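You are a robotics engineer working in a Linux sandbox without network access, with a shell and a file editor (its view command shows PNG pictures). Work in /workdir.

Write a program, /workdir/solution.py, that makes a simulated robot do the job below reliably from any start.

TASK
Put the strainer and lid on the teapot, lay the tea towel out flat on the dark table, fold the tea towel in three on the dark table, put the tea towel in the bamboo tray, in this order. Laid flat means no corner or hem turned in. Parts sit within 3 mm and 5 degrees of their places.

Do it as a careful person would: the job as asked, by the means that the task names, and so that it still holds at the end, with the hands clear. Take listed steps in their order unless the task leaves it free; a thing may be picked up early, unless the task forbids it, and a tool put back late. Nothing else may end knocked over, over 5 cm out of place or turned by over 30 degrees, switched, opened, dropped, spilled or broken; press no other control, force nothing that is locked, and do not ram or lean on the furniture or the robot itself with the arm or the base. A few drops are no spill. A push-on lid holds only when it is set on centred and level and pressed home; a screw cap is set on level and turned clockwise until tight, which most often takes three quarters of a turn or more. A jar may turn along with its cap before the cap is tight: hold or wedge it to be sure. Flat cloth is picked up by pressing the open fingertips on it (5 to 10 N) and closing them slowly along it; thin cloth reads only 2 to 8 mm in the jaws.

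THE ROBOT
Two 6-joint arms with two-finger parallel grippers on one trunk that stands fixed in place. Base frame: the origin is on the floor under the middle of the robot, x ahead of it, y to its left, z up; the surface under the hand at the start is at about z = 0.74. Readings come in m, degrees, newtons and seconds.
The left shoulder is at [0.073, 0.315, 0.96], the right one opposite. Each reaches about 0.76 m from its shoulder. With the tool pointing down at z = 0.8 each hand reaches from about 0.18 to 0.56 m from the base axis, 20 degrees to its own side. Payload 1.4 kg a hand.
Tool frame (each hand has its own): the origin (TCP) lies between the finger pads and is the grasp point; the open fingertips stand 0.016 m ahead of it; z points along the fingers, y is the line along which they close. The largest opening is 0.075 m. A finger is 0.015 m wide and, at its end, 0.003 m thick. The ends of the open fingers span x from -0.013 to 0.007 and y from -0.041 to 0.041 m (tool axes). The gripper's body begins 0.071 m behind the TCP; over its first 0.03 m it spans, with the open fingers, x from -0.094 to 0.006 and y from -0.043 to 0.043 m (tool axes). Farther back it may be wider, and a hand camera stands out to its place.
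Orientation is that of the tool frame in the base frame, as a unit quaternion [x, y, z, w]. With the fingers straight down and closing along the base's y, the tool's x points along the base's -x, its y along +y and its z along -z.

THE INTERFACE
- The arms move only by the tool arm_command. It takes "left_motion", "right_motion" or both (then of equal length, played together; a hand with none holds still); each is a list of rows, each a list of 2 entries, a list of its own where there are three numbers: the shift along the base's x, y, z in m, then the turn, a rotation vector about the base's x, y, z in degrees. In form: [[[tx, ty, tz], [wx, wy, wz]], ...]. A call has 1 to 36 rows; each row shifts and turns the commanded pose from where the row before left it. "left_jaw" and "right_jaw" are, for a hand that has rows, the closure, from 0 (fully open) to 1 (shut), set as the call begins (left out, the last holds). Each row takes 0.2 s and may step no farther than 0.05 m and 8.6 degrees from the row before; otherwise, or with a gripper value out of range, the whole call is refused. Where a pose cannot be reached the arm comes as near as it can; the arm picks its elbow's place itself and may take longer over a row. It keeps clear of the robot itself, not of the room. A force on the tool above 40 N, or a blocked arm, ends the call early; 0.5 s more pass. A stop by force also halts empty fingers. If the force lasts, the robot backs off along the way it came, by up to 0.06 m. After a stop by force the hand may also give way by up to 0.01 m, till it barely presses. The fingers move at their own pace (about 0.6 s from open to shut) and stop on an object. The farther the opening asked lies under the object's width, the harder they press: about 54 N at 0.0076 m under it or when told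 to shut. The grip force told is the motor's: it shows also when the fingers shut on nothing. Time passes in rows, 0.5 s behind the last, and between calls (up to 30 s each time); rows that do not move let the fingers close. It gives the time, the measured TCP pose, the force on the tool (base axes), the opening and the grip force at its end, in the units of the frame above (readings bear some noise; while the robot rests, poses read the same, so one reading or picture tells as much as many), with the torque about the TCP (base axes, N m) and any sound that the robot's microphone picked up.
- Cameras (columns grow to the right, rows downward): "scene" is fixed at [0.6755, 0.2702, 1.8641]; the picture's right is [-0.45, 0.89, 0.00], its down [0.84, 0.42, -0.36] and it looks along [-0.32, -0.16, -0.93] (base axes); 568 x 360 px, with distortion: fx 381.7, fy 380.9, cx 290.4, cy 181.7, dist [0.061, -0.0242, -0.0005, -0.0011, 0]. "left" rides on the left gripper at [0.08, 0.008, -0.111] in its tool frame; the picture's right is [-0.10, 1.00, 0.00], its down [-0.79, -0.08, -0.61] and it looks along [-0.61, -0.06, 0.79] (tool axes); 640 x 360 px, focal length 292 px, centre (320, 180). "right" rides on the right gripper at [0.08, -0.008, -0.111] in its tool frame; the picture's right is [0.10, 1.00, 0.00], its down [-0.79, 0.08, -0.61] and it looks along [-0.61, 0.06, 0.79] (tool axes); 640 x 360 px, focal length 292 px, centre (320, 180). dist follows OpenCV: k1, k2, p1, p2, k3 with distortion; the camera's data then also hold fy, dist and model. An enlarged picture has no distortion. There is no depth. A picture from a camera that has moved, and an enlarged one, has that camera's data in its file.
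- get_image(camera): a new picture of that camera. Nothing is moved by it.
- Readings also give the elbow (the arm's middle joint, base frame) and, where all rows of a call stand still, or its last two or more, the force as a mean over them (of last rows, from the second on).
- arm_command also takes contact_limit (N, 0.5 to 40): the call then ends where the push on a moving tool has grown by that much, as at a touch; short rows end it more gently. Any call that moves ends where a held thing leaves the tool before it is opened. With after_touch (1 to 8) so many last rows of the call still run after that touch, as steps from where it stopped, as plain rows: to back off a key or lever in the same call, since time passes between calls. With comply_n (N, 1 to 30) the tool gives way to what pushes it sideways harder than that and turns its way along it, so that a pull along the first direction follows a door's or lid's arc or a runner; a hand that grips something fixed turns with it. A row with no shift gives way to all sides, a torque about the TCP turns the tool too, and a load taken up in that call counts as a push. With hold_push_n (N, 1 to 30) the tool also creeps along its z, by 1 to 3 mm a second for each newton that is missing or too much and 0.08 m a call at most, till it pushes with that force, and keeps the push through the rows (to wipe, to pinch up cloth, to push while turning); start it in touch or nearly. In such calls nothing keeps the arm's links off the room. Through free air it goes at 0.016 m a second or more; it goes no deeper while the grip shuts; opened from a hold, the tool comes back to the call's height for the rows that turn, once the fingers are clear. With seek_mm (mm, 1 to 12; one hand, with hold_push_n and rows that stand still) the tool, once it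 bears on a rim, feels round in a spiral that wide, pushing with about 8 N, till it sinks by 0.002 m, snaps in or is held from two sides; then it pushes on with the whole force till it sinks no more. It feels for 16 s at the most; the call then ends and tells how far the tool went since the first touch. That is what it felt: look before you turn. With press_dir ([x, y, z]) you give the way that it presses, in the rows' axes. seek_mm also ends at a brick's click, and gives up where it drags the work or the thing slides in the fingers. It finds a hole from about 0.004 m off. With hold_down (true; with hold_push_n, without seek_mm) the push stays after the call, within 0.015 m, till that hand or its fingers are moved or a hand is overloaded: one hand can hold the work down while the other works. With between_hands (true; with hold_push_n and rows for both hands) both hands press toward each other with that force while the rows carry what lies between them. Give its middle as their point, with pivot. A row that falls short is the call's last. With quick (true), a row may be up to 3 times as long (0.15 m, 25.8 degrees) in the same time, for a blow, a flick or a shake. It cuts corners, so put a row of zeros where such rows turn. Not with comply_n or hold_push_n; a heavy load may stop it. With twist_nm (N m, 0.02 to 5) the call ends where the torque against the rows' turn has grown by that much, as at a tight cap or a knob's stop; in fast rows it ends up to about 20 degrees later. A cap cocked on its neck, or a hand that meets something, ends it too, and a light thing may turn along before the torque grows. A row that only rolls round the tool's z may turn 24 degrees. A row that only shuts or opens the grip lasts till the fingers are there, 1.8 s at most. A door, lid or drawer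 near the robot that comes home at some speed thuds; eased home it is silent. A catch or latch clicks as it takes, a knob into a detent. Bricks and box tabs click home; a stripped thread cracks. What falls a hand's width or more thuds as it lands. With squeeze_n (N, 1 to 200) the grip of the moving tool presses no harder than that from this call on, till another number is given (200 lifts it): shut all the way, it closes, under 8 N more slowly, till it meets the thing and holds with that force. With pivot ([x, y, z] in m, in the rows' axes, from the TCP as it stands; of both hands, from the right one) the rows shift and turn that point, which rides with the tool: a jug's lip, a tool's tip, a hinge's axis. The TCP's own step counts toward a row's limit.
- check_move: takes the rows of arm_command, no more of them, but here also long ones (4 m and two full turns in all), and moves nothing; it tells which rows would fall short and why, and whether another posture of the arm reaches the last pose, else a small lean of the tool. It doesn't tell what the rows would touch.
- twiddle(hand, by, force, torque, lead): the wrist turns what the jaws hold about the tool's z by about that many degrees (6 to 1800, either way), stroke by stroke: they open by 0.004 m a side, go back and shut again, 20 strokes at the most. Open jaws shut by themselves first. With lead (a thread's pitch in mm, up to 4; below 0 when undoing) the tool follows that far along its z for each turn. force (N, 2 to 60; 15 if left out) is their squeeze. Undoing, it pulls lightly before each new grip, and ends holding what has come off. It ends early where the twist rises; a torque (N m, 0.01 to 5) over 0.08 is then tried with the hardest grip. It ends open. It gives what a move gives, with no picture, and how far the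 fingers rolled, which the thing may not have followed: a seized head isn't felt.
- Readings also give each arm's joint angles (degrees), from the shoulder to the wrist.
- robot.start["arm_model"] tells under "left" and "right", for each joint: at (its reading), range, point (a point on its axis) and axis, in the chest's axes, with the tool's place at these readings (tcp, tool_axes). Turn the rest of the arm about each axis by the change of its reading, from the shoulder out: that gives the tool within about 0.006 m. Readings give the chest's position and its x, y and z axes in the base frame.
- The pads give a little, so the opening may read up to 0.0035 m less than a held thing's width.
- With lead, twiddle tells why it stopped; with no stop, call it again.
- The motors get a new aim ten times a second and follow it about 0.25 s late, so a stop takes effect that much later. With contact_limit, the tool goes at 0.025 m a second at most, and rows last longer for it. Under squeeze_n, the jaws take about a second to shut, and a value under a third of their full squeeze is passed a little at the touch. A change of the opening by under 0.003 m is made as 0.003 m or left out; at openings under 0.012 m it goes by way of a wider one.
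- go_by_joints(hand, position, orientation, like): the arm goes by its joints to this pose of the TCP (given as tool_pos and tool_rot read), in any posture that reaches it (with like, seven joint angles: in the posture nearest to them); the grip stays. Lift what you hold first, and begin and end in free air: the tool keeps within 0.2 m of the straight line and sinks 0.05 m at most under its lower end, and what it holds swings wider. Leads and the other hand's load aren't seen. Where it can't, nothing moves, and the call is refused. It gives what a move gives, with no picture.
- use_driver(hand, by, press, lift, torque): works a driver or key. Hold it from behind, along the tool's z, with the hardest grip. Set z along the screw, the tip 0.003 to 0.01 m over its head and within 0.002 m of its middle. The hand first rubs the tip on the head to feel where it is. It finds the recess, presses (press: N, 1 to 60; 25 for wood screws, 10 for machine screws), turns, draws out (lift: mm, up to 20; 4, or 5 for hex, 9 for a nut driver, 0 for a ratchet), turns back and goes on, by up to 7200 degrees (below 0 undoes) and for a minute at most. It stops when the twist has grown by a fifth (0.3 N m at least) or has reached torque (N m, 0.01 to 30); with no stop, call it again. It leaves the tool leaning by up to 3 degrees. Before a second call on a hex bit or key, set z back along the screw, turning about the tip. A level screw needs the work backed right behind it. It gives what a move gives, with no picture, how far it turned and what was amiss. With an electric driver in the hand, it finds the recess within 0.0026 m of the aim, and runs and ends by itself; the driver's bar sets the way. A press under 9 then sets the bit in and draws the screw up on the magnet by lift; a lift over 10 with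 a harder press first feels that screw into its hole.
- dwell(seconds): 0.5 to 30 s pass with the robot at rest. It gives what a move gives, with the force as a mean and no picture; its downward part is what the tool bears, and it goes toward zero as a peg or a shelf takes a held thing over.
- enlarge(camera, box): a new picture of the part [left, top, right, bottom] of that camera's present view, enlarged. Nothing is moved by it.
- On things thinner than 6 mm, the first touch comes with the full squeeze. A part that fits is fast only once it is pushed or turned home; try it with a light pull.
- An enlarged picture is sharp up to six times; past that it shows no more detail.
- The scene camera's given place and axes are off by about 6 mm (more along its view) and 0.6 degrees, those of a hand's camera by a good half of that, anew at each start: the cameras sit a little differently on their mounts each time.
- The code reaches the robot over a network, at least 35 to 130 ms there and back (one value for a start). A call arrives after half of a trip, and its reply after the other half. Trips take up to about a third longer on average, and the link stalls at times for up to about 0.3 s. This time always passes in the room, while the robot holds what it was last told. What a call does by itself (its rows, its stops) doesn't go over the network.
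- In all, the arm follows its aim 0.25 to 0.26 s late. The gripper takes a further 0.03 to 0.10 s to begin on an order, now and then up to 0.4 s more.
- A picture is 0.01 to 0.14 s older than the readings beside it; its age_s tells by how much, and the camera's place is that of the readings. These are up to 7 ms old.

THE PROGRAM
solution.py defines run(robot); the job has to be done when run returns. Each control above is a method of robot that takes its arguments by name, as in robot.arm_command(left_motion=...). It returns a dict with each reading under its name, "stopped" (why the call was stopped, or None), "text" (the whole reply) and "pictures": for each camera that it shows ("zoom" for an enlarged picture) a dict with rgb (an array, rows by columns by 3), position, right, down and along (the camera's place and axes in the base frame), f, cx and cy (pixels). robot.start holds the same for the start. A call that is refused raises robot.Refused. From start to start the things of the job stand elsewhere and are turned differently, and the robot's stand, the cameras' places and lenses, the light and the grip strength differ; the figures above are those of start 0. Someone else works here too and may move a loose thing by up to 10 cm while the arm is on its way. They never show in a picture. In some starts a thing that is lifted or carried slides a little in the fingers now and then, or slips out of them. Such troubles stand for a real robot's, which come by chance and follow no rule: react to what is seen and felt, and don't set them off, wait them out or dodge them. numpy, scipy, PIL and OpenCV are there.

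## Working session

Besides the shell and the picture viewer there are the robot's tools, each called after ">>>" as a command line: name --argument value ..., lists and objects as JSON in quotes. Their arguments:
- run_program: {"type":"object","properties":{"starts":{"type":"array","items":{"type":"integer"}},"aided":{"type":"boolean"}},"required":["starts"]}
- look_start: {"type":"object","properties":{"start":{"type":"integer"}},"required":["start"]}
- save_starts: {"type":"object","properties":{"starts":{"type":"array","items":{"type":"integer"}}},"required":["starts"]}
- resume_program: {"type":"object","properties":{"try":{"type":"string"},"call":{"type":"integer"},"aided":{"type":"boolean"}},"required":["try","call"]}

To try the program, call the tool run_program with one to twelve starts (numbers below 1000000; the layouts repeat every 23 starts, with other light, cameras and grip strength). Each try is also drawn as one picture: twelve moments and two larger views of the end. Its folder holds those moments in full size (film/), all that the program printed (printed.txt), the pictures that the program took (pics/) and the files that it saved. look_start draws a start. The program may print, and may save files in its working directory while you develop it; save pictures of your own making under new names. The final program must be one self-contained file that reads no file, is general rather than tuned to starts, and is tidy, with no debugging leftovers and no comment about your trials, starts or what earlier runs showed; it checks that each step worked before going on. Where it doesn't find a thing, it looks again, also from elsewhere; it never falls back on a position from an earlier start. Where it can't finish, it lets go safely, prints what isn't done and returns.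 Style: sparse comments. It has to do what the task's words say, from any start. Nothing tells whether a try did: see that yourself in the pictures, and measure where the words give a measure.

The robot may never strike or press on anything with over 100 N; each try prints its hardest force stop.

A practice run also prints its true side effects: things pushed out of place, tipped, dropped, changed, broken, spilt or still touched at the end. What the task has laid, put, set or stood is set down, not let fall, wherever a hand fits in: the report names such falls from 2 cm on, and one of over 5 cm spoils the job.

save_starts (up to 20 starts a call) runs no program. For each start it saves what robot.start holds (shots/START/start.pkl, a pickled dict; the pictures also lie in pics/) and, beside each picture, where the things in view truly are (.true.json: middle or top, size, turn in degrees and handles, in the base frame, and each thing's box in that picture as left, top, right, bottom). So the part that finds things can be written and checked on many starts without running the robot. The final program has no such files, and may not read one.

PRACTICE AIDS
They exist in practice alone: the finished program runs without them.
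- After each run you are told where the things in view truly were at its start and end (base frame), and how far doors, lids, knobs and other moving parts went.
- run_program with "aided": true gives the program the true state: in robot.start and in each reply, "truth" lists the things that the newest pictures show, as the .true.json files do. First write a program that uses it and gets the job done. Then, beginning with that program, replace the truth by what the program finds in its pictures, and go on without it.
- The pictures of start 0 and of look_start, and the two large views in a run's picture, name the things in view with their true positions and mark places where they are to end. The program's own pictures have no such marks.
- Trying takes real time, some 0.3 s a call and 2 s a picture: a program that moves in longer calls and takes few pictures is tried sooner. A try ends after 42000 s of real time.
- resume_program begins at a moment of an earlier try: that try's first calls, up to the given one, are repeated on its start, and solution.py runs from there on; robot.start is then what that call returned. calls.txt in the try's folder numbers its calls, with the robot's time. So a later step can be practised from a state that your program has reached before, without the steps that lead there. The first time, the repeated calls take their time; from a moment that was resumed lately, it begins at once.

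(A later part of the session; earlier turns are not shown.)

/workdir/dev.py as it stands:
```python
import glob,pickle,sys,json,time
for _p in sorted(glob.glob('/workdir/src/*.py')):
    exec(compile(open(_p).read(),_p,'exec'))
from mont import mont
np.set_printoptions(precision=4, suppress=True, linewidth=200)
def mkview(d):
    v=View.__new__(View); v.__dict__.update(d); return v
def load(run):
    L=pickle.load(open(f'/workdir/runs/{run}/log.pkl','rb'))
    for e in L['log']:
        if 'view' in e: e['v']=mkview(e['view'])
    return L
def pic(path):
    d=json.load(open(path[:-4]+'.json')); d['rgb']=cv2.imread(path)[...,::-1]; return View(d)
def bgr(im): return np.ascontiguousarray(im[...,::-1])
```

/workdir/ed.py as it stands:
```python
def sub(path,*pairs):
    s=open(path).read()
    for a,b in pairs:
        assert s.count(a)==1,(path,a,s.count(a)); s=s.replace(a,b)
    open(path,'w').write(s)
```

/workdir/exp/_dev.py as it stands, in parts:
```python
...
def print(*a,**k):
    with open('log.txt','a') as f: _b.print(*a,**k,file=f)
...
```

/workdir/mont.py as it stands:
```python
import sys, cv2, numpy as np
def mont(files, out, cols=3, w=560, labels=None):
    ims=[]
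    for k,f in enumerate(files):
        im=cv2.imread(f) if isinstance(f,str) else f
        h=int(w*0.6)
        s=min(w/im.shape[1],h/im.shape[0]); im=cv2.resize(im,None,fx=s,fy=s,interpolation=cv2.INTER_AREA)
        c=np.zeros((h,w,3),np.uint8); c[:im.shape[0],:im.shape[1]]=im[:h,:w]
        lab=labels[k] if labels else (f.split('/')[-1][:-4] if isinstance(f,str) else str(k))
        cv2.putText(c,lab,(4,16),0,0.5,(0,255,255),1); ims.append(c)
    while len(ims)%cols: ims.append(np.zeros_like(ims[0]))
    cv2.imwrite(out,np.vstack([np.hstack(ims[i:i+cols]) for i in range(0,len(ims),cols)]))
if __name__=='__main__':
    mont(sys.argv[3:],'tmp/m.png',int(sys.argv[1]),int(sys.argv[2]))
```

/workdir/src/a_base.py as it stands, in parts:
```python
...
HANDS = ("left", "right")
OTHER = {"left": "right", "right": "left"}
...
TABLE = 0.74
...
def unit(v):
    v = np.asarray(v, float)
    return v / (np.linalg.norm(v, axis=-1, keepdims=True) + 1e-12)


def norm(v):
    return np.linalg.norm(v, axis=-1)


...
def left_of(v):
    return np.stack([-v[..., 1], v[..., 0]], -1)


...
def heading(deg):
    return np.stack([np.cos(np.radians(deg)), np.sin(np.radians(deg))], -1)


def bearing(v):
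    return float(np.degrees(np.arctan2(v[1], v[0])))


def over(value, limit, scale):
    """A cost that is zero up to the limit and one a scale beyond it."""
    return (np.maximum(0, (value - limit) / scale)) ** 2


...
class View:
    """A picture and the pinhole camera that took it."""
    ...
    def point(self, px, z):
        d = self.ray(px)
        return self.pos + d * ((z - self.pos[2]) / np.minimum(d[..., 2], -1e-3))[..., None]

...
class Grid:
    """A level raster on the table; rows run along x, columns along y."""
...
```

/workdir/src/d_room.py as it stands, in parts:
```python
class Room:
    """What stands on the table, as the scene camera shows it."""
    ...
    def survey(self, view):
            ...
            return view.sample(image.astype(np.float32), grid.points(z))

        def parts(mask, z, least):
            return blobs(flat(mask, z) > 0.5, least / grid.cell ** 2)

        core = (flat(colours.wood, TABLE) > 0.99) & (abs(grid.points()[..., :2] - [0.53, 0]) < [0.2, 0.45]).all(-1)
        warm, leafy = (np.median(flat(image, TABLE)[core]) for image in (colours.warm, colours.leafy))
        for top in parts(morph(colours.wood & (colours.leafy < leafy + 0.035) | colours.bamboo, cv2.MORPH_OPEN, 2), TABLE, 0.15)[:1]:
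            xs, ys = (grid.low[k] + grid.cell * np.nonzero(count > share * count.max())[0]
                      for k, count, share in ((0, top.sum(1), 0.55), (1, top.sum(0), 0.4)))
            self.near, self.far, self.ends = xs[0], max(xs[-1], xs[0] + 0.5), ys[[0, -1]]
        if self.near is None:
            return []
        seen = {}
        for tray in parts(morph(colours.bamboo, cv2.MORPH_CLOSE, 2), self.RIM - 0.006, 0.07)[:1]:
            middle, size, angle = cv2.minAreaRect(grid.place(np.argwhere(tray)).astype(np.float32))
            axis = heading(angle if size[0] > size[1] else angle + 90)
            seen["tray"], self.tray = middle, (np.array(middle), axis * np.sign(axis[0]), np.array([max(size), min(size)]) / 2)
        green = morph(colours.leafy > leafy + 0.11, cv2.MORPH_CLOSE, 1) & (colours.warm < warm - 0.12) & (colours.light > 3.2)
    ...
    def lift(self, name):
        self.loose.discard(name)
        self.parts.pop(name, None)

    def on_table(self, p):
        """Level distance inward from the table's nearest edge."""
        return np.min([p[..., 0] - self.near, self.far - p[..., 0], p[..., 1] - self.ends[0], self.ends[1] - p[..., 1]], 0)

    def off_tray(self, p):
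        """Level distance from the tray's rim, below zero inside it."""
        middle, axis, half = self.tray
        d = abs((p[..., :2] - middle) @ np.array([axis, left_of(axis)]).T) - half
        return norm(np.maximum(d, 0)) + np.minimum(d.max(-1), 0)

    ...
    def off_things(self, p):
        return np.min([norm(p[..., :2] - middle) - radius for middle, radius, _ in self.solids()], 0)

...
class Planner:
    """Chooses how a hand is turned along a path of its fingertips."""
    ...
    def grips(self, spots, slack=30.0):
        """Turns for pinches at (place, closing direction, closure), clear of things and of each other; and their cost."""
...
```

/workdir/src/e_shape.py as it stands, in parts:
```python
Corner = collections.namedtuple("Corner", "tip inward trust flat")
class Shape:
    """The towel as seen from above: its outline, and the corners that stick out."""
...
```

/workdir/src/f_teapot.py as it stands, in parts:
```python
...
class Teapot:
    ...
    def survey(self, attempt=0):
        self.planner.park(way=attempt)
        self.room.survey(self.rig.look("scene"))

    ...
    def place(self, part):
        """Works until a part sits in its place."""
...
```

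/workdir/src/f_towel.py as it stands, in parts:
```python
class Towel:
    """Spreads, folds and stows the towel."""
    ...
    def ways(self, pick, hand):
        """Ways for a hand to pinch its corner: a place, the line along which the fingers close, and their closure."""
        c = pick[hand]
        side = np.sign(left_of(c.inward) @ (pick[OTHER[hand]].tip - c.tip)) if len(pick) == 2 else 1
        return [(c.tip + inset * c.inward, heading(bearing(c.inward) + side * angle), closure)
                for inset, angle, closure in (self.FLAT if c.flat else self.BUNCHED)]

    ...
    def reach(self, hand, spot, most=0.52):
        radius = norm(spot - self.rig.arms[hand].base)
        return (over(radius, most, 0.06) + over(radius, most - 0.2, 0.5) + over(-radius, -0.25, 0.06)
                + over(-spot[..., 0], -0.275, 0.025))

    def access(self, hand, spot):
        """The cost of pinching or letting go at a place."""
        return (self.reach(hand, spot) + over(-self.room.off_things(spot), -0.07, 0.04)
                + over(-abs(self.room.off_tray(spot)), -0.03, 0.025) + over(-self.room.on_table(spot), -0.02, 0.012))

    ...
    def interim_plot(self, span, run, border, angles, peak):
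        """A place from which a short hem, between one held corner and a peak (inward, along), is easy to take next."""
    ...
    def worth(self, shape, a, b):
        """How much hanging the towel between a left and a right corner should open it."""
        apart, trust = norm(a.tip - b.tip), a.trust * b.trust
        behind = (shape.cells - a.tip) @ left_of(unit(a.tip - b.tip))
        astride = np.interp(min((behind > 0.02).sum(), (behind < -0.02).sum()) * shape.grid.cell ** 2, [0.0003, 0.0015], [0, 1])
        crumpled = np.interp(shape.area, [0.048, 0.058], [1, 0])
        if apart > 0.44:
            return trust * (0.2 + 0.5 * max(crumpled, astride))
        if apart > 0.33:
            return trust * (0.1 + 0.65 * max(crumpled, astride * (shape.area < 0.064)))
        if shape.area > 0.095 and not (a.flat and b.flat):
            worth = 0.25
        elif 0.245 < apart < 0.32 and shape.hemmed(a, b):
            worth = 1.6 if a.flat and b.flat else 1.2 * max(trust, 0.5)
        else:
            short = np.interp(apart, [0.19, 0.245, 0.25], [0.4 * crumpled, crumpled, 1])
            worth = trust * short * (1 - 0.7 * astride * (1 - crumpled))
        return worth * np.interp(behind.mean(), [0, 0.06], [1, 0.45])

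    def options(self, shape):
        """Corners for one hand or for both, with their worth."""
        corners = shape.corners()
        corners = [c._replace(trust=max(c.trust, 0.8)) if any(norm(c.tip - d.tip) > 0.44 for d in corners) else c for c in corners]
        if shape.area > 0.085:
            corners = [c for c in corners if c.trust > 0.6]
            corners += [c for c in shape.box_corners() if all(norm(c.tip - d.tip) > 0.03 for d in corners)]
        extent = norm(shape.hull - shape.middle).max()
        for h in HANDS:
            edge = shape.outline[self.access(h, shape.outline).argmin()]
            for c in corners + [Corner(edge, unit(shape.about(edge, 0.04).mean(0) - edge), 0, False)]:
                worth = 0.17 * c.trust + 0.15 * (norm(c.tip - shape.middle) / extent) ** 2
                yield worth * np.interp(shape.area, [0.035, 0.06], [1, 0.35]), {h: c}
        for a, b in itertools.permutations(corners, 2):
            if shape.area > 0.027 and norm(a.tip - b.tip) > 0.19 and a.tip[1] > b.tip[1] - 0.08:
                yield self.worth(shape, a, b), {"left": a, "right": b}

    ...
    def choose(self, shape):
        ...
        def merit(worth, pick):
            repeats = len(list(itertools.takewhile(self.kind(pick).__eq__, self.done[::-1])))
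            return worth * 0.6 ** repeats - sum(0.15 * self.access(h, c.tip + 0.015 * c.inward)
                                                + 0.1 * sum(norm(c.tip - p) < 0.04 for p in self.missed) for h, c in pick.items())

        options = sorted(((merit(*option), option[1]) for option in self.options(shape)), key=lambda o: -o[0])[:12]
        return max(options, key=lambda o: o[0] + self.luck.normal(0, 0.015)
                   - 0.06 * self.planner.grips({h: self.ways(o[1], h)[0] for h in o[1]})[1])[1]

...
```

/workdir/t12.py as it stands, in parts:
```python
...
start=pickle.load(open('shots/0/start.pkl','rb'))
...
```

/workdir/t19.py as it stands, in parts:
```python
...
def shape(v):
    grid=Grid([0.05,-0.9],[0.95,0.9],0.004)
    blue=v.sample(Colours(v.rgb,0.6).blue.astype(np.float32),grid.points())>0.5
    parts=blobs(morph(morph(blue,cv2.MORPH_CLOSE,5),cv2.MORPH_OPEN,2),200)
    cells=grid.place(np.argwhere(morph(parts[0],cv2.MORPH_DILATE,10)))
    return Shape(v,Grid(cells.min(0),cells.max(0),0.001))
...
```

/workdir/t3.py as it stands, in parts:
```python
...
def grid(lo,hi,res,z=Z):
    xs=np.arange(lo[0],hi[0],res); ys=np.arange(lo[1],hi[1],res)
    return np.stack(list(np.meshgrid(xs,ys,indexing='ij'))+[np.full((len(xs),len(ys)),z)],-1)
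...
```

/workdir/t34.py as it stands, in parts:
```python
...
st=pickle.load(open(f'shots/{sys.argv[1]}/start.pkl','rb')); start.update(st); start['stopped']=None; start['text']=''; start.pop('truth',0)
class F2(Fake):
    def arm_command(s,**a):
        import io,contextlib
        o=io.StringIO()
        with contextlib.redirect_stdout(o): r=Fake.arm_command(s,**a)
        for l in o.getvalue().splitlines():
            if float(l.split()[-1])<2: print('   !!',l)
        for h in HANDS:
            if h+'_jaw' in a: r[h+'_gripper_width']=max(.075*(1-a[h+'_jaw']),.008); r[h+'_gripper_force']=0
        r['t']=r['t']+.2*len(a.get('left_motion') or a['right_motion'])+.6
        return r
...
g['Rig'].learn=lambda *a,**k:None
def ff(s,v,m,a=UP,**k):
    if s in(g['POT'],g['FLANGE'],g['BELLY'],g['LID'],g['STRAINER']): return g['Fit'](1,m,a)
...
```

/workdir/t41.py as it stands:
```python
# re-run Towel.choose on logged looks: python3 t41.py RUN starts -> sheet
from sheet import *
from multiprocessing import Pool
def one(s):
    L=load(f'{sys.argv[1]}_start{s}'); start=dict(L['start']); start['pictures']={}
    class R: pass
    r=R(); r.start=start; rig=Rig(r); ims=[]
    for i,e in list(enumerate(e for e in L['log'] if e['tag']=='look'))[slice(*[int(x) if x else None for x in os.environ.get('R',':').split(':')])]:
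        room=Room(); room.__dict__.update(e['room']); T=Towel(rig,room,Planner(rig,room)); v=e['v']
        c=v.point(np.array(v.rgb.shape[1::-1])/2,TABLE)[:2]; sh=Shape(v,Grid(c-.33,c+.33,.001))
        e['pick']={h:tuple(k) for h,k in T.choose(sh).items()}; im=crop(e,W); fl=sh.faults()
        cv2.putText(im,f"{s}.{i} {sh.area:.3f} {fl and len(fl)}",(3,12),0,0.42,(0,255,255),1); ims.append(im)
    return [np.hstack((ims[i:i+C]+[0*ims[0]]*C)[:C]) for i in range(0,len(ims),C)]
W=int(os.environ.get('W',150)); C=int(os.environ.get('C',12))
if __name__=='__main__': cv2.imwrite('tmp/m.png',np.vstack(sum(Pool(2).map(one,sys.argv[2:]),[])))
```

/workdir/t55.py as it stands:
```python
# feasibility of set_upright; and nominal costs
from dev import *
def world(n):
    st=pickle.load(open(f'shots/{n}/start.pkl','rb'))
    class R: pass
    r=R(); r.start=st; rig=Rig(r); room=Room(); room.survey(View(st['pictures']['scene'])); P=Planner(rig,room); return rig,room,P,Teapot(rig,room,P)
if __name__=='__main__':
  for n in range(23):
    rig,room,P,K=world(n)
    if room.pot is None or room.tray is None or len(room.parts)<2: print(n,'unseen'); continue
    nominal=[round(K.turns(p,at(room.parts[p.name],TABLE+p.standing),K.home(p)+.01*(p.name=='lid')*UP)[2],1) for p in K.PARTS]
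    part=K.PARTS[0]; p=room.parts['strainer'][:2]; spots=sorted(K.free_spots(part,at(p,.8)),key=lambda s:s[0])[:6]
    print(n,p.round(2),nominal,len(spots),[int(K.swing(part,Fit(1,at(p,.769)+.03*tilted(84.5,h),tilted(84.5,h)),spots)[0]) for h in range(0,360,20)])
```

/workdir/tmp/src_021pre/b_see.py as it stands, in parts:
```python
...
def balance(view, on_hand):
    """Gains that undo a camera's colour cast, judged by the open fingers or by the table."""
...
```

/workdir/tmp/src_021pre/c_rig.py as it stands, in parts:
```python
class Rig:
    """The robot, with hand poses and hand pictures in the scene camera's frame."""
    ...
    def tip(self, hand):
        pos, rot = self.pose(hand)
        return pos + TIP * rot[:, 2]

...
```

```bash
cd /workdir; sed -i 's/def ff(s,v,m,a=UP,\*\*k)/def ff(s,v,m,a=UP,*b,**k)/; s/^class F2(Fake):/class F2(Fake):\n    class Refused(Exception): pass/' t34.py
python3 t34.py 0 2>&1 | cut -c1-150 | grep -v "find\|SHUT" | head -60; python3 t34.py 0 x 2>&1 | cut -c1-150 | head -22
cat > t56.py <<'EOF'
from dev import *
for n in range(40):
    st=pickle.load(open(f'shots/{n}/start.pkl','rb')); v=View(st['pictures']['scene']); v.rgb=np.clip(v.rgb*balance(v,False),0,255).astype(np.uint8)
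    r=Room(); r.survey(v); print(n,round(r.near,3),round(r.far-r.near,3),end=' | ')
EOF
python3 t56.py
```

```text
   take -> None t 14.799999999999997
   align -> (array([0.4075, 0.5128, 0.888 ]), array([0.4075, 0.5128, 0.816 ])) t 17.799999999999997
   align -> (array([0.4075, 0.5128, 0.8275]), array([0.4075, 0.5128, 0.816 ])) t 20.599999999999998
   insert -> (array([0.4075, 0.5128, 0.816 ]),) t 20.599999999999998
   check -> (Fit(share=1, middle=array([0.4075, 0.5128, 0.826 ]), axis=array([0., 0., 1.])), np.float64(0.0)) t 22.599999999999998
   put_on -> (Fit(share=1, middle=array([0.4075, 0.5128, 0.826 ]), axis=array([0., 0., 1.])), np.float64(0.0)) t 22.599999999999998
   take -> None t 27.800000000000004
   align -> (array([0.4075, 0.5128, 0.8495]), array([0.4075, 0.5128, 0.826 ])) t 31.200000000000006
   align -> (array([0.4075, 0.5128, 0.832 ]), array([0.4075, 0.5128, 0.816 ])) t 32.00000000000001
   insert -> (array([0.4075, 0.5128, 0.816 ]),) t 32.00000000000001
   check -> (Fit(share=1, middle=array([0.4075, 0.5128, 0.83  ]), axis=array([0., 0., 1.])), np.float64(0.0)) t 34.00000000000001
   put_on -> (Fit(share=1, middle=array([0.4075, 0.5128, 0.83  ]), axis=array([0., 0., 1.])), np.float64(0.0)) t 34.00000000000001
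LOOK 010_start9 0 0.023 [0.266 0.15 ] None False False cpu 4
   choose -> {'l': (array([0.38, 0.01]), 0.57, False)} t 36.80000000000001
   lay -> None t 56.20000000000003
   trail_out -> None t 56.20000000000003
LOOK 010_start9 2 0.05 [0.458 0.173] None False False cpu 5
   choose -> {'l': (array([0.35, 0.12]), 1.0, True), 'r': (array([ 0.43, -0.32]), 0.8, True)} t 60.60000000000003
   stretch -> 0.452 t 77.2
   lay -> None t 84.39999999999999
LOOK 010_start9 4 0.046 [0.427 0.23 ] None False False cpu 8
   choose -> {'r': (array([ 0.31, -0.3 ]), 0.31, False)} t 87.99999999999999
   lay -> None t 105.99999999999994
   trail_out -> None t 105.99999999999994
LOOK 010_start9 6 0.094 [0.435 0.265] None False False cpu 9
   choose -> {'l': (array([0.24, 0.15]), 0.8, False), 'r': (array([ 0.25, -0.11]), 1.0, True)} t 110.39999999999993
   !! left 1 [0.381 0.236 1.192] [ 0.5  -0.44 -0.74] margin 0.2
   stretch -> 0.428 t 134.19999999999976
   lay -> None t 141.39999999999975
LOOK 010_start9 8 0.1 [0.416 0.284] None False False cpu 12
   choose -> {'l': (array([0.25, 0.13]), 0.8, False)} t 145.39999999999975
   lay -> None t 162.9999999999997
   trail_out -> None t 162.9999999999997
LOOK 010_start9 11 0.115 [0.409 0.302] 2 False False cpu 14
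   choose -> {'l': (array([0.61, 0.15]), 1.0, True), 'r': (array([ 0.26, -0.14]), 0.8, False)} t 167.3999999999997
   stretch -> 0.452 t 181.19999999999965
   lay -> None t 188.19999999999962
LOOK 011_start9 17 0.124 [0.422 0.303] 1 False False cpu 17
   choose -> {'l': (array([0.25, 0.17]), 1.0, True), 'r': (array([ 0.26, -0.12]), 0.8, False)} t 193.19999999999962
   stretch -> 0.423 t 207.3999999999995
   lay -> None t 214.59999999999948
LOOK 011_start9 24 0.122 [0.428 0.305] 1 False False cpu 21
   choose -> {'l': (array([0.27, 0.17]), 0.8, True), 'r': (array([ 0.64, -0.17]), 1.0, True)} t 219.19999999999948
   stretch -> 0.452 t 237.79999999999941
   lay -> None t 244.9999999999994
LOOK 015_start9 1 0.11 [0.414 0.334] None False False cpu 24
   choose -> {'l': (array([0.57, 0.14]), 1.0, True), 'r': (array([ 0.53, -0.15]), 1.0, True)} t 249.7999999999994
   stretch -> 0.427 t 275.5999999999997
   lay -> None t 282.3999999999997
LOOK 015_start9 9 0.046 [0.314 0.22 ] None False False cpu 27
   choose -> {'l': (array([0.52, 0.02]), 1.0, True)} t 285.9999999999997
   lay -> None t 309.80000000000007
   trail_out -> None t 309.80000000000007
LOOK 015_start9 15 0.021 [0.206 0.135] None False False cpu 28
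   choose -> {'r': (array([ 0.37, -0.36]), 0.0, False)} t 312.4000000000001
   lay -> None t 329.6000000000003
   trail_out -> None t 329.6000000000003
LOOK 016_start9 6 0.031 [0.312 0.104] None False False cpu 29
   choose -> {'l': (array([0.33, 0.17]), 0.16, False)} t 334.00000000000034
   lay -> None t 356.20000000000056
LOOK 011_start9 24 0.122 [0.428 0.305] [] False False cpu 3
    SHUT l z=0.728 F=-0 lean=0 open=8 w=8.0 (17, 65, 0.5, True)
    SHUT r z=0.727 F=0 lean=12 open=8 w=8.0 (17, 65, 0.5, True)
    SHUT l z=0.728 F=-0 lean=0 open=8 w=8.0 (14, 45, 0.5, True)
LOOK 015_start9 1 0.11 [0.414 0.334] None False False cpu 4
   fold -> None t 33.80000000000002
LOOK 016_start9 6 0.031 [0.312 0.104] None True False cpu 5
    VARIANT stow 0
    SHUT r z=0.718 F=0 lean=0 open=8 w=8.0 (26, 90, 0, False)
    SHUT r z=0.718 F=0 lean=0 open=8 w=8.0 (26, 0, 0, False)
[pinched] t=51.80000000000004  | r: [ 0.35  -0.125  0.718] F=[0. 1. 0.] w=8.0
[hung] t=57.200000000000045  | r: [ 0.644 -0.308  1.06 ] F=[0. 1. 0.] w=8.0
[low] t=61.00000000000005  | r: [ 0.304 -0.313  0.752] F=[0. 1. 0.] w=8.0
    VARIANT smooth 0
   stow -> None t 62.800000000000054
LOOK 016_start9 13 0.043 [0.334 0.183] None True True cpu 6
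   survey -> None t 65.40000000000005
     {'lid': array([0.368, 0.186, 0.775])} [0.4075 0.5128]
   locate MISHAP t 65.40000000000005
   !! left 4 [0.171 0.642 0.986] [-0. -0. -1.] margin 1.5
   !! right 4 [ 0.171 -0.642  0.986] [-0. -0. -1.] margin 1.5
   survey -> None t 66.80000000000004
0 0.206 0.588 | 1 0.244 0.56 | 2 0.236 0.596 | 3 0.194 0.542 | 4 0.194 0.59 | 5 0.21 0.594 | 6 0.194 0.546 | 7 0.288 0.568 | 8 0.298 0.59 | 9 0.242 0.598 | 10 0.188 0.588 | 11 0.23 0.59 | 12 0.306 0.588 | 13 0.246 0.586 | 14 0.24 0.594 | 15 0.246 0.526 | 16 0.202 0.59 | 17 0.276 0.588 | 18 0.304 0.592 | 19 0.192 0.586 | 20 0.196 0.54 | 21 0.294 0.596 | 22 0.284 0.592 | 23 0.19 0.572 | 24 0.242 0.606 | 25 0.246 0.594 | 26 0.198 0.6 | 27 0.206 0.584 | 28 0.192 0.588 | 29 0.186 0.596 | 30 0.284 0.544 | 31 0.29 0.562 | 32 0.232 0.594 | 33 0.188 0.594 | 34 0.256 0.522 | 35 0.3 0.584 | 36 0.234 0.542 | 37 0.24 0.598 | 38 0.242 0.592 | 39 0.19 0.59 | 
```

```bash
cd /workdir; python3 - <<'EOF'
from ed import sub
sub('src/d_room.py',('''            xs, ys = (grid.low[k] + grid.cell * np.nonzero(count > share * count.max())[0]
                      for k, count, share in ((0, top.sum(1), 0.55), (1, top.sum(0), 0.4)))
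            self.near, self.far, self.ends = xs[0], max(xs[-1], xs[0] + 0.5), ys[[0, -1]]''','''            near, far, ys = (grid.low[k] + grid.cell * np.nonzero(top.sum(1 - k) > share * top.sum(1 - k).max())[0]
                             for k, share in ((0, 0.55), (0, 0.25), (1, 0.4)))
            self.near, self.far, self.ends = near[0], np.clip(far[-1], near[0] + 0.5, near[0] + 0.6), ys[[0, -1]]'''))
EOF
python3 t56.py; echo; ls runs | grep ^020; W=160 C=11 R=0:11 python3 t41.py 020 253 254 256 258 260 274
```

```text
0 0.206 0.594 | 1 0.244 0.594 | 2 0.236 0.596 | 3 0.194 0.546 | 4 0.194 0.59 | 5 0.21 0.596 | 6 0.194 0.558 | 7 0.288 0.592 | 8 0.298 0.592 | 9 0.242 0.598 | 10 0.188 0.592 | 11 0.23 0.596 | 12 0.306 0.588 | 13 0.246 0.588 | 14 0.24 0.596 | 15 0.246 0.584 | 16 0.202 0.592 | 17 0.276 0.598 | 18 0.304 0.592 | 19 0.192 0.588 | 20 0.196 0.59 | 21 0.294 0.6 | 22 0.284 0.594 | 23 0.19 0.598 | 24 0.242 0.6 | 25 0.246 0.594 | 26 0.198 0.6 | 27 0.206 0.586 | 28 0.192 0.59 | 29 0.186 0.598 | 30 0.284 0.546 | 31 0.29 0.592 | 32 0.232 0.596 | 33 0.188 0.598 | 34 0.256 0.534 | 35 0.3 0.59 | 36 0.234 0.592 | 37 0.24 0.598 | 38 0.242 0.592 | 39 0.19 0.592 | 
020_start253
020_start254
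020_start256
020_start258
020_start260
020_start261
020_start262
020_start265
020_start268
020_start272
020_start273
020_start274
```

View /workdir/tmp/m.png

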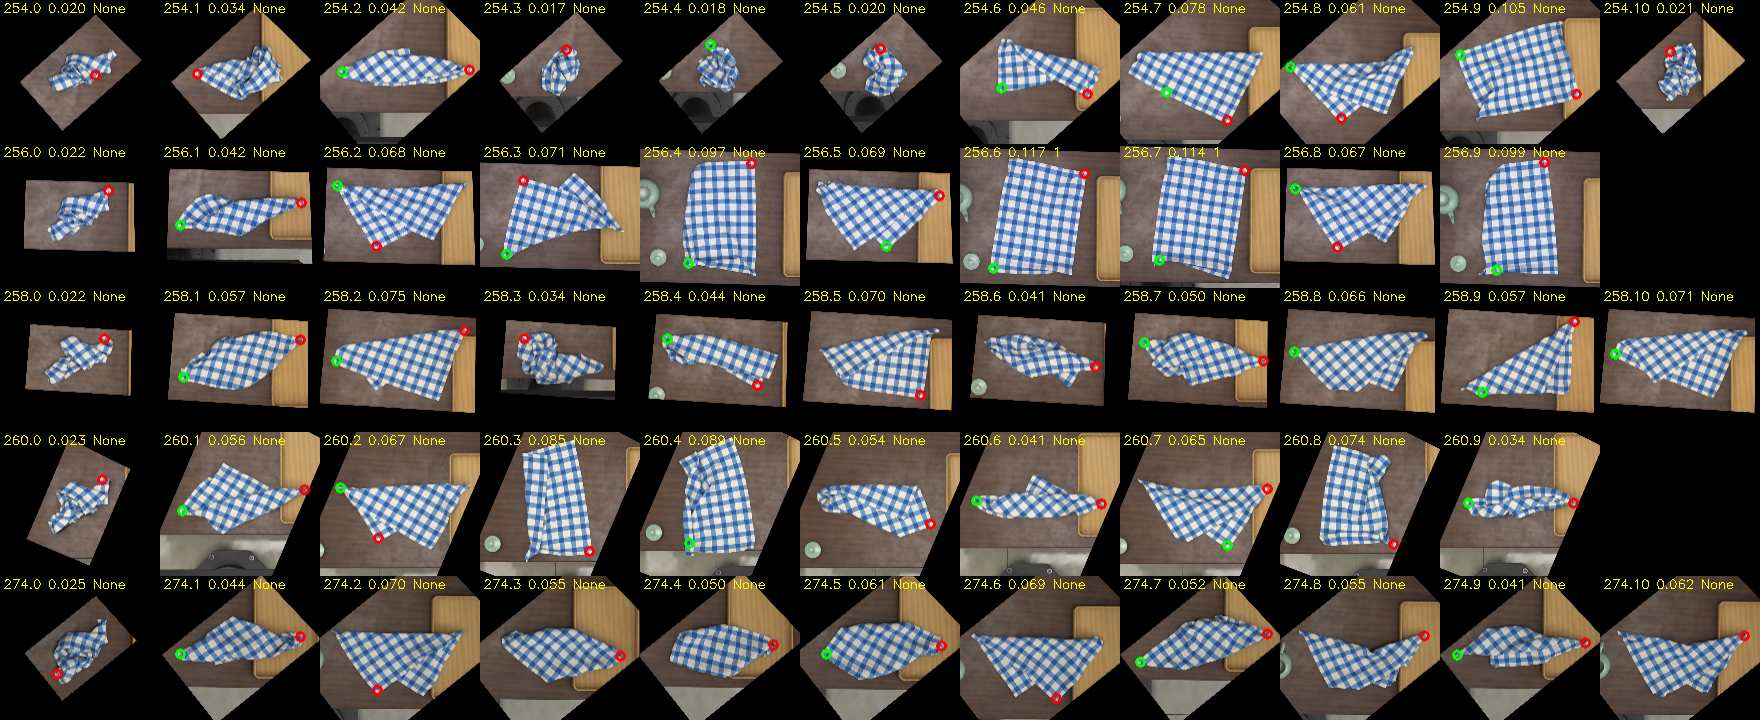

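```bash
cd /workdir; cat > t57.py <<'EOF'
# scores of the options: python3 t57.py RUN start.look ...
from dev import *
for a in sys.argv[2:]:
    s,i=a.split('.'); L=load(f'{sys.argv[1]}_start{s}'); start=dict(L['start']); start['pictures']={}
    class R: pass
    r=R(); r.start=start; rig=Rig(r); e=[e for e in L['log'] if e['tag']=='look'][int(i)]
    room=Room(); room.__dict__.update(e['room']); T=Towel(rig,room,Planner(rig,room)); v=e['v']
    c=v.point(np.array(v.rgb.shape[1::-1])/2,TABLE)[:2]; sh=Shape(v,Grid(c-.33,c+.33,.001))
    print(a,'near',round(room.near,3),'pot',room.pot.round(2),'tray',room.tray[0].round(2),room.tray[1].round(2),list(room.parts))
    for w,p in sorted(T.options(sh),key=lambda o:-o[0])[:5]:
        print('   %.2f'%w,[(h[0],c.tip.round(2),round(float(c.trust),2),c.flat,round(float(T.access(h,c.tip+.015*c.inward)),1)) for h,c in p.items()],'grip %.1f'%T.planner.grips({h:T.ways(p,h)[0] for h in p})[1])
EOF
python3 t57.py 020 274.2 274.6 274.10 254.0 258.2 258.8 254.7
```

```text
274.2 near 0.286 pot [0.47 0.09] tray [ 0.51 -0.47] [1. 0.] ['strainer', 'lid']
   0.96 [('l', array([0.57, 0.01]), 0.8, False, 1.6), ('r', array([ 0.34, -0.15]), 1.0, True, 0.0)] grip 13.7
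   0.96 [('l', array([ 0.33, -0.32]), 1.0, True, 8.1), ('r', array([ 0.56, -0.48]), 0.8, False, 0.2)] grip 109.5
   0.66 [('l', array([ 0.33, -0.32]), 1.0, True, 8.1), ('r', array([ 0.56, -0.44]), 0.8, False, 0.1)] grip 128.0
   0.13 [('l', array([0.57, 0.01]), 0.8, False, 1.6), ('r', array([ 0.56, -0.48]), 0.8, False, 0.2)] grip 2.2
   0.13 [('l', array([0.57, 0.01]), 0.8, False, 1.6), ('r', array([ 0.56, -0.44]), 0.8, False, 0.1)] grip 2.0
274.6 near 0.286 pot [0.47 0.09] tray [ 0.51 -0.46] [ 1. -0.] ['strainer', 'lid']
   0.96 [('l', array([0.59, 0.01]), 0.8, False, 2.3), ('r', array([ 0.36, -0.15]), 1.0, True, 0.0)] grip 19.6
   0.95 [('l', array([ 0.35, -0.3 ]), 0.98, True, 6.5), ('r', array([ 0.57, -0.46]), 0.8, False, 0.2)] grip 63.1
   0.31 [('l', array([ 0.35, -0.3 ]), 0.98, True, 6.5), ('r', array([ 0.58, -0.44]), 0.8, False, 0.2)] grip 71.1
   0.13 [('l', array([0.59, 0.01]), 0.8, False, 2.3), ('r', array([ 0.58, -0.44]), 0.8, False, 0.2)] grip 5.6
   0.13 [('l', array([0.59, 0.01]), 0.8, False, 2.3), ('r', array([ 0.57, -0.46]), 0.8, False, 0.2)] grip 5.7
274.10 near 0.286 pot [0.47 0.09] tray [ 0.51 -0.47] [ 1.   -0.01] ['strainer', 'lid']
   0.26 [('l', array([ 0.37, -0.32]), 0.33, False, 8.6), ('r', array([ 0.58, -0.46]), 0.8, False, 0.2)] grip 98.5
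   0.20 [('l', array([0.59, 0.01]), 0.8, False, 2.1), ('r', array([ 0.37, -0.32]), 0.33, False, 0.0)] grip 2.7
   0.13 [('l', array([0.59, 0.01]), 0.8, False, 2.1), ('r', array([ 0.58, -0.46]), 0.8, False, 0.2)] grip 2.4
   0.10 [('l', array([ 0.58, -0.46]), 0.8, False, 43.3)] grip 856.6
   0.10 [('r', array([ 0.58, -0.46]), 0.8, False, 0.2)] grip 0.2
254.0 near 0.238 pot [0.62 0.15] tray [ 0.46 -0.44] [ 1. -0.] ['strainer', 'lid']
   0.21 [('l', array([ 0.6 , -0.23]), 0.35, False, 14.8)] grip 121.7
   0.21 [('r', array([ 0.6 , -0.23]), 0.35, False, 0.4)] grip 0.7
   0.18 [('l', array([ 0.62, -0.21]), 0.27, False, 14.8)] grip 122.6
   0.18 [('r', array([ 0.62, -0.21]), 0.27, False, 0.5)] grip 0.2
   0.16 [('l', array([0.52, 0.02]), 0.2, False, 0.3)] grip 1.2
258.2 near 0.18 pot [0.44 0.34] tray [ 0.39 -0.35] [ 1. -0.] ['strainer', 'lid']
   0.96 [('l', array([ 0.35, -0.19]), 1.0, True, 0.9), ('r', array([ 0.61, -0.3 ]), 0.8, False, 0.5)] grip 24.4
   0.51 [('l', array([0.49, 0.19]), 0.9, True, 0.1), ('r', array([ 0.61, -0.3 ]), 0.8, False, 0.5)] grip 3.0
   0.13 [('l', array([0.53, 0.18]), 0.8, False, 0.1), ('r', array([ 0.61, -0.3 ]), 0.8, False, 0.5)] grip 3.0
   0.11 [('l', array([0.49, 0.19]), 0.9, True, 0.1)] grip 0.1
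   0.11 [('r', array([0.49, 0.19]), 0.9, True, 4.8)] grip 5.2
258.8 near 0.18 pot [0.44 0.34] tray [ 0.39 -0.35] [ 1.   -0.01] ['strainer', 'lid']
   0.35 [('l', array([0.53, 0.17]), 0.8, False, 0.1), ('r', array([ 0.59, -0.32]), 0.8, False, 0.7)] grip 11.9
   0.10 [('l', array([0.53, 0.17]), 0.8, False, 0.1)] grip 0.1
   0.10 [('r', array([0.53, 0.17]), 0.8, False, 5.9)] grip 11.9
   0.10 [('l', array([ 0.59, -0.32]), 0.8, False, 24.1)] grip 292.3
   0.10 [('r', array([ 0.59, -0.32]), 0.8, False, 0.7)] grip 11.8
254.7 near 0.238 pot [0.62 0.15] tray [ 0.46 -0.44] [ 1. -0.] ['strainer', 'lid']
   0.96 [('l', array([ 0.29, -0.26]), 1.0, True, 2.5), ('r', array([ 0.55, -0.38]), 0.8, False, 0.1)] grip 45.8
   0.60 [('l', array([ 0.39, -0.03]), 0.1, False, 0.1), ('r', array([ 0.29, -0.26]), 1.0, True, 0.0)] grip 0.3
   0.56 [('l', array([0.47, 0.1 ]), 1.0, True, 0.1), ('r', array([ 0.55, -0.38]), 0.8, False, 0.1)] grip 0.1
   0.13 [('l', array([0.55, 0.07]), 0.8, False, 0.2), ('r', array([ 0.55, -0.38]), 0.8, False, 0.1)] grip 0.4
   0.11 [('l', array([0.47, 0.1 ]), 1.0, True, 0.1)] grip 0.0
```

```bash
cd /workdir; python3 - <<'EOF'
from ed import sub
sub('src/f_towel.py',
('''        """The cost of pinching or letting go at a place."""
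        return (self.reach(hand, spot) + over(-self.room.off_things(spot), -0.07, 0.04)
                + over(-abs(self.room.off_tray(spot)), -0.03, 0.025) + over(-self.room.on_table(spot), -0.02, 0.012))''',
'''        """The cost of pinching or letting go at a place; far out the hand leans, and needs room behind it."""
        room, out = self.room, spot - self.rig.arms[hand].base
        behind = spot - unit(out) * np.interp(norm(out), [0.42, 0.56], [0, 0.12])[..., None]
        return (self.reach(hand, spot) + over(-room.off_things(spot), -0.07, 0.04) + over(-room.off_things(behind), -0.025, 0.04)
                + over(-abs(room.off_tray(spot)), -0.03, 0.025) + over(-room.on_table(spot), -0.02, 0.012))'''),
("1.2 * max(trust, 0.5)","1.2 * min(trust / 0.7, 1)"),
("worth = 0.17 * c.trust + 0.15 * (norm(c.tip - shape.middle) / extent) ** 2","worth = 0.14 * c.trust + 0.18 * (norm(c.tip - shape.middle) / extent) ** 2"),
('''            return worth * 0.6 ** repeats - sum(0.15 * self.access(h, c.tip + 0.015 * c.inward)
                                                + 0.1 * sum(norm(c.tip - p) < 0.04 for p in self.missed) for h, c in pick.items())

        options = sorted(((merit(*option), option[1]) for option in self.options(shape)), key=lambda o: -o[0])[:12]
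        return max(options, key=lambda o: o[0] + self.luck.normal(0, 0.015)
                   - 0.06 * self.planner.grips({h: self.ways(o[1], h)[0] for h in o[1]})[1])[1]''',
'''            burden = sum(0.2 * self.access(h, c.tip + 0.015 * c.inward) + 0.7 * sum(norm(c.tip - p) < 0.04 for p in self.missed)
                         for h, c in pick.items())
            return np.log(worth + 1e-4) - 0.5 * repeats - burden + self.luck.normal(0, 0.07)

        def strain(pick):
            return min(self.planner.grips({h: self.ways(pick, h)[k] for h in pick})[1] + k for k in (0, 2))

        options = sorted(((merit(*option), option[1]) for option in self.options(shape)), key=lambda o: -o[0])[:10]
        return max(options, key=lambda o: o[0] - (strain(o[1]) / 8) ** 2)[1]'''))
EOF
cat > t58.py <<'EOF'
# interim plots on all layouts, and the grip cost of the predicted next pick
from t55 import *
for n in range(23):
    rig,room,P,K=world(n); room.lift('lid'); room.lift('strainer'); room.pot_top=.854
    if room.tray is None: continue
    T=Towel(rig,room,P); out=[]
    for span,run,border,angles,peak in ((.44,.27,.015,range(140,221,10),(.15,.22)),(.39,.37,.06,range(-50,51,10),(0,.27))):
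        t=time.time(); spots,trail=T.interim_plot(span,run,border,angles,peak); t=time.time()-t; best=[]
        for h in HANDS:
            inw=unit(spots[OTHER[h]]-spots[h]); a=spots[h]-.01*inw; b=spots[h]+peak[0]*inw+peak[1]*trail
            ia=unit(inw+(.45 if peak[0] else 1)*trail); ib=unit(-trail+(.15 if peak[0] else 1)*inw)
            for g in HANDS:
                pick={g:Corner(a,ia,1,not peak[0]),OTHER[g]:Corner(b,ib,1,True)}
                best.append((round(min(P.grips({x:T.ways(pick,x)[k] for x in pick})[1]+k for k in(0,2)),1),round(float(sum(T.access(x,c.tip+.015*c.inward) for x,c in pick.items())),1)))
        out.append(f"{spots['left'].round(2)}{spots['right'].round(2)} {bearing(trail):.0f} next={tuple(map(float,min(best)))} {t:.1f}s")
    print(n,'near %.2f'%room.near,'pot',room.pot.round(2),*out,sep=' | ')
EOF
python3 t58.py
```

```text
0 | near 0.20 | pot | [0.41 0.51] | [0.54 0.36][ 0.54 -0.08] 180 next=(0.8, 0.2) 0.1s | [ 0.27 -0.09][ 0.4  -0.45] 20 next=(1.4, 0.4) 0.1s
1 | near 0.24 | pot | [0.64 0.13] | [0.54 0.06][ 0.54 -0.38] 180 next=(2.0, 0.2) 0.1s | [ 0.29 -0.1 ][ 0.43 -0.47] 20 next=(2.6, 1.2) 0.1s
2 | near 0.24 | pot | [0.48 0.33] | [0.55 0.09][ 0.55 -0.35] 180 next=(0.8, 0.2) 0.1s | [ 0.28 -0.07][ 0.42 -0.44] 20 next=(1.2, 0.6) 0.1s
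3 | near 0.19 | pot | [0.52 0.14] | [0.53 0.03][ 0.53 -0.41] 180 next=(4.5, 0.4) 0.1s | [ 0.26 -0.08][ 0.33 -0.46] 10 next=(4.8, 1.0) 0.1s
4 | near 0.19 | pot | [0.63 0.16] | [0.53 0.03][ 0.53 -0.41] 180 next=(2.2, 0.4) 0.1s | [ 0.26 -0.07][ 0.39 -0.44] 20 next=(1.7, 0.3) 0.1s
5 | near 0.21 | pot | [0.46 0.32] | [0.55 0.1 ][ 0.55 -0.34] 180 next=(0.8, 0.2) 0.1s | [ 0.27 -0.07][ 0.41 -0.44] 20 next=(1.4, 0.4) 0.1s
6 | near 0.19 | pot | [0.55 0.25] | [0.55 0.07][ 0.55 -0.37] 180 next=(2.6, 0.3) 0.1s | [ 0.26 -0.08][ 0.33 -0.46] 10 next=(2.3, 1.0) 0.1s
7 | near 0.29 | pot | [0.58 0.32] | [0.57 0.12][ 0.57 -0.32] 180 next=(1.6, 0.3) 0.1s | [ 0.34 -0.06][ 0.47 -0.42] 20 next=(2.8, 1.8) 0.1s
8 | near 0.30 | pot | [0.55 0.22] | [0.58 0.09][ 0.58 -0.35] 180 next=(3.2, 0.6) 0.1s | [ 0.35 -0.06][ 0.48 -0.42] 20 next=(24.5, 2.2) 0.1s
9 | near 0.24 | pot | [0.56 0.34] | [0.55 0.1 ][ 0.55 -0.34] 180 next=(0.9, 0.2) 0.1s | [ 0.29 -0.07][ 0.42 -0.44] 20 next=(1.3, 0.7) 0.1s
10 | near 0.19 | pot | [0.45 0.3 ] | [0.54 0.16][ 0.61 -0.28] -170 next=(0.4, 0.2) 0.1s | [ 0.27 -0.08][ 0.34 -0.46] 10 next=(2.5, 1.3) 0.1s
11 | near 0.23 | pot | [0.39 0.26] | [0.53 0.17][ 0.61 -0.26] -170 next=(0.4, 0.1) 0.1s | [ 0.28 -0.09][ 0.41 -0.45] 20 next=(1.2, 0.6) 0.1s
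12 | near 0.31 | pot | [0.5 0.4] | [0.59 0.3 ][ 0.59 -0.14] 180 next=(2.0, 0.4) 0.1s | [ 0.36 -0.03][ 0.49 -0.39] 20 next=(3.3, 2.0) 0.1s
13 | near 0.25 | pot | [0.59 0.3 ] | [0.54 0.09][ 0.54 -0.35] 180 next=(0.8, 0.2) 0.1s | [ 0.29 -0.09][ 0.43 -0.45] 20 next=(1.6, 1.0) 0.1s
14 | near 0.24 | pot | [0.56 0.23] | [0.55 0.07][ 0.55 -0.37] 180 next=(2.6, 0.3) 0.1s | [ 0.29 -0.07][ 0.42 -0.44] 20 next=(2.0, 0.6) 0.1s
15 | near 0.25 | pot | [0.61 0.08] | [0.53 0.39][ 0.53 -0.05] 180 next=(0.6, 0.2) 0.1s | [ 0.29 -0.16][ 0.43 -0.53] 20 next=(6.2, 2.9) 0.1s
16 | near 0.20 | pot | [0.53 0.31] | [0.54 0.19][ 0.61 -0.25] -170 next=(0.8, 0.2) 0.1s | [ 0.27 -0.07][ 0.4  -0.44] 20 next=(1.2, 0.3) 0.1s
17 | near 0.28 | pot | [0.53 0.21] | [0.56 0.06][ 0.56 -0.38] 180 next=(2.6, 0.5) 0.1s | [ 0.32 -0.06][ 0.46 -0.42] 20 next=(8.2, 1.4) 0.1s
18 | near 0.30 | pot | [0.6  0.45] | [0.58 0.31][ 0.58 -0.13] 180 next=(1.6, 0.4) 0.1s | [ 0.35 -0.04][ 0.49 -0.41] 20 next=(3.1, 2.1) 0.1s
19 | near 0.19 | pot | [0.41 0.45] | [0.62 0.26][ 0.54 -0.17] 170 next=(0.4, 0.2) 0.1s | [ 0.26 -0.09][ 0.33 -0.48] 10 next=(2.3, 1.3) 0.1s
20 | near 0.20 | pot | [0.39 0.03] | [ 0.54 -0.06][ 0.54 -0.5 ] 180 next=(4.6, 2.4) 0.1s | [ 0.26 -0.12][ 0.33 -0.51] 10 next=(4.9, 2.5) 0.1s
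21 | near 0.30 | pot | [0.47 0.1 ] | [ 0.58 -0.02][ 0.58 -0.46] 180 next=(30.6, 2.6) 0.1s | [ 0.34 -0.1 ][ 0.48 -0.47] 20 next=(25.6, 3.5) 0.1s
22 | near 0.28 | pot | [0.56 0.29] | [0.56 0.12][ 0.56 -0.32] 180 next=(2.4, 0.2) 0.1s | [ 0.33 -0.06][ 0.47 -0.42] 20 next=(2.7, 1.6) 0.1s
```

```bash
cd /workdir; cat > t59.py <<'EOF'
from t55 import *
n=int(sys.argv[1]); rig,room,P,K=world(n); room.lift('lid'); room.lift('strainer'); room.pot_top=.854
T=Towel(rig,room,P); print(room.pot,room.pot_axis,room.tray,room.near); span=.44; peak=(.15,.22); res=[]
for ang in range(150,231,10):
  for x in np.arange(.46,.62,.03):
    for y in np.arange(-.16,.03,.03):
        trail=heading(ang); inw=left_of(trail); a=np.array([x,y]); b=a+peak[0]*inw+peak[1]*trail; c=a+span*inw; d=a+(span-peak[0])*inw+peak[1]*trail
        if min(room.on_table(b),room.on_table(d))<-.01 or room.off_things(a)<.05 or T.reach('right',c)>5: continue
        pick={'left':Corner(a,unit(inw+.45*trail),1,False),'right':Corner(b,unit(-trail+.15*inw),1,True)}
        res.append((round(min(P.grips({x:T.ways(pick,x)[k] for x in pick})[1]+k for k in(0,2)),1),ang,a.round(2),b.round(2),c.round(2),round(float(T.access('left',a)),1)))
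for r in sorted(res,key=lambda r:r[0])[:14]: print(r)
EOF
python3 t59.py 21; python3 - <<'EOF'
import cv2
im=cv2.imread('/workdir/shots/21/pics/000_scene.png'); cv2.imwrite('/workdir/tmp/m.png',cv2.resize(im,None,fx=1.6,fy=1.6))
EOF
```

```text
[0.4746 0.0957] [-0.9389  0.3443] (array([ 0.5108, -0.4583]), array([ 0.9999, -0.0112]), array([0.1857, 0.1168])) 0.296
(np.float64(1.2), 210, array([ 0.46, -0.07]), array([ 0.34, -0.31]), array([ 0.68, -0.45]), 0.4)
(np.float64(1.4), 200, array([ 0.46, -0.07]), array([ 0.3 , -0.29]), array([ 0.61, -0.48]), 0.4)
(np.float64(1.4), 210, array([ 0.46, -0.04]), array([ 0.34, -0.28]), array([ 0.68, -0.42]), 0.2)
(np.float64(2.0), 200, array([ 0.46, -0.04]), array([ 0.3 , -0.26]), array([ 0.61, -0.45]), 0.2)
(np.float64(2.1), 190, array([ 0.49, -0.13]), array([ 0.3 , -0.32]), array([ 0.57, -0.56]), 2.5)
(np.float64(2.3), 200, array([ 0.46, -0.01]), array([ 0.3 , -0.23]), array([ 0.61, -0.42]), 0.3)
(np.float64(2.3), 210, array([ 0.46, -0.01]), array([ 0.34, -0.25]), array([ 0.68, -0.39]), 0.3)
(np.float64(2.4), 190, array([ 0.49, -0.1 ]), array([ 0.3 , -0.29]), array([ 0.57, -0.53]), 1.5)
(np.float64(2.4), 200, array([ 0.49, -0.07]), array([ 0.33, -0.29]), array([ 0.64, -0.48]), 0.9)
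(np.float64(2.8), 190, array([ 0.49, -0.04]), array([ 0.3 , -0.23]), array([ 0.57, -0.47]), 0.4)
(np.float64(2.8), 200, array([ 0.49, -0.04]), array([ 0.33, -0.26]), array([ 0.64, -0.45]), 0.4)
(np.float64(3.1), 200, array([ 0.46, -0.1 ]), array([ 0.3 , -0.32]), array([ 0.61, -0.51]), 0.8)
(np.float64(3.3), 200, array([ 0.52, -0.07]), array([ 0.36, -0.29]), array([ 0.67, -0.48]), 1.7)
(np.float64(3.3), 200, array([ 0.52, -0.04]), array([ 0.36, -0.26]), array([ 0.67, -0.45]), 1.0)
```

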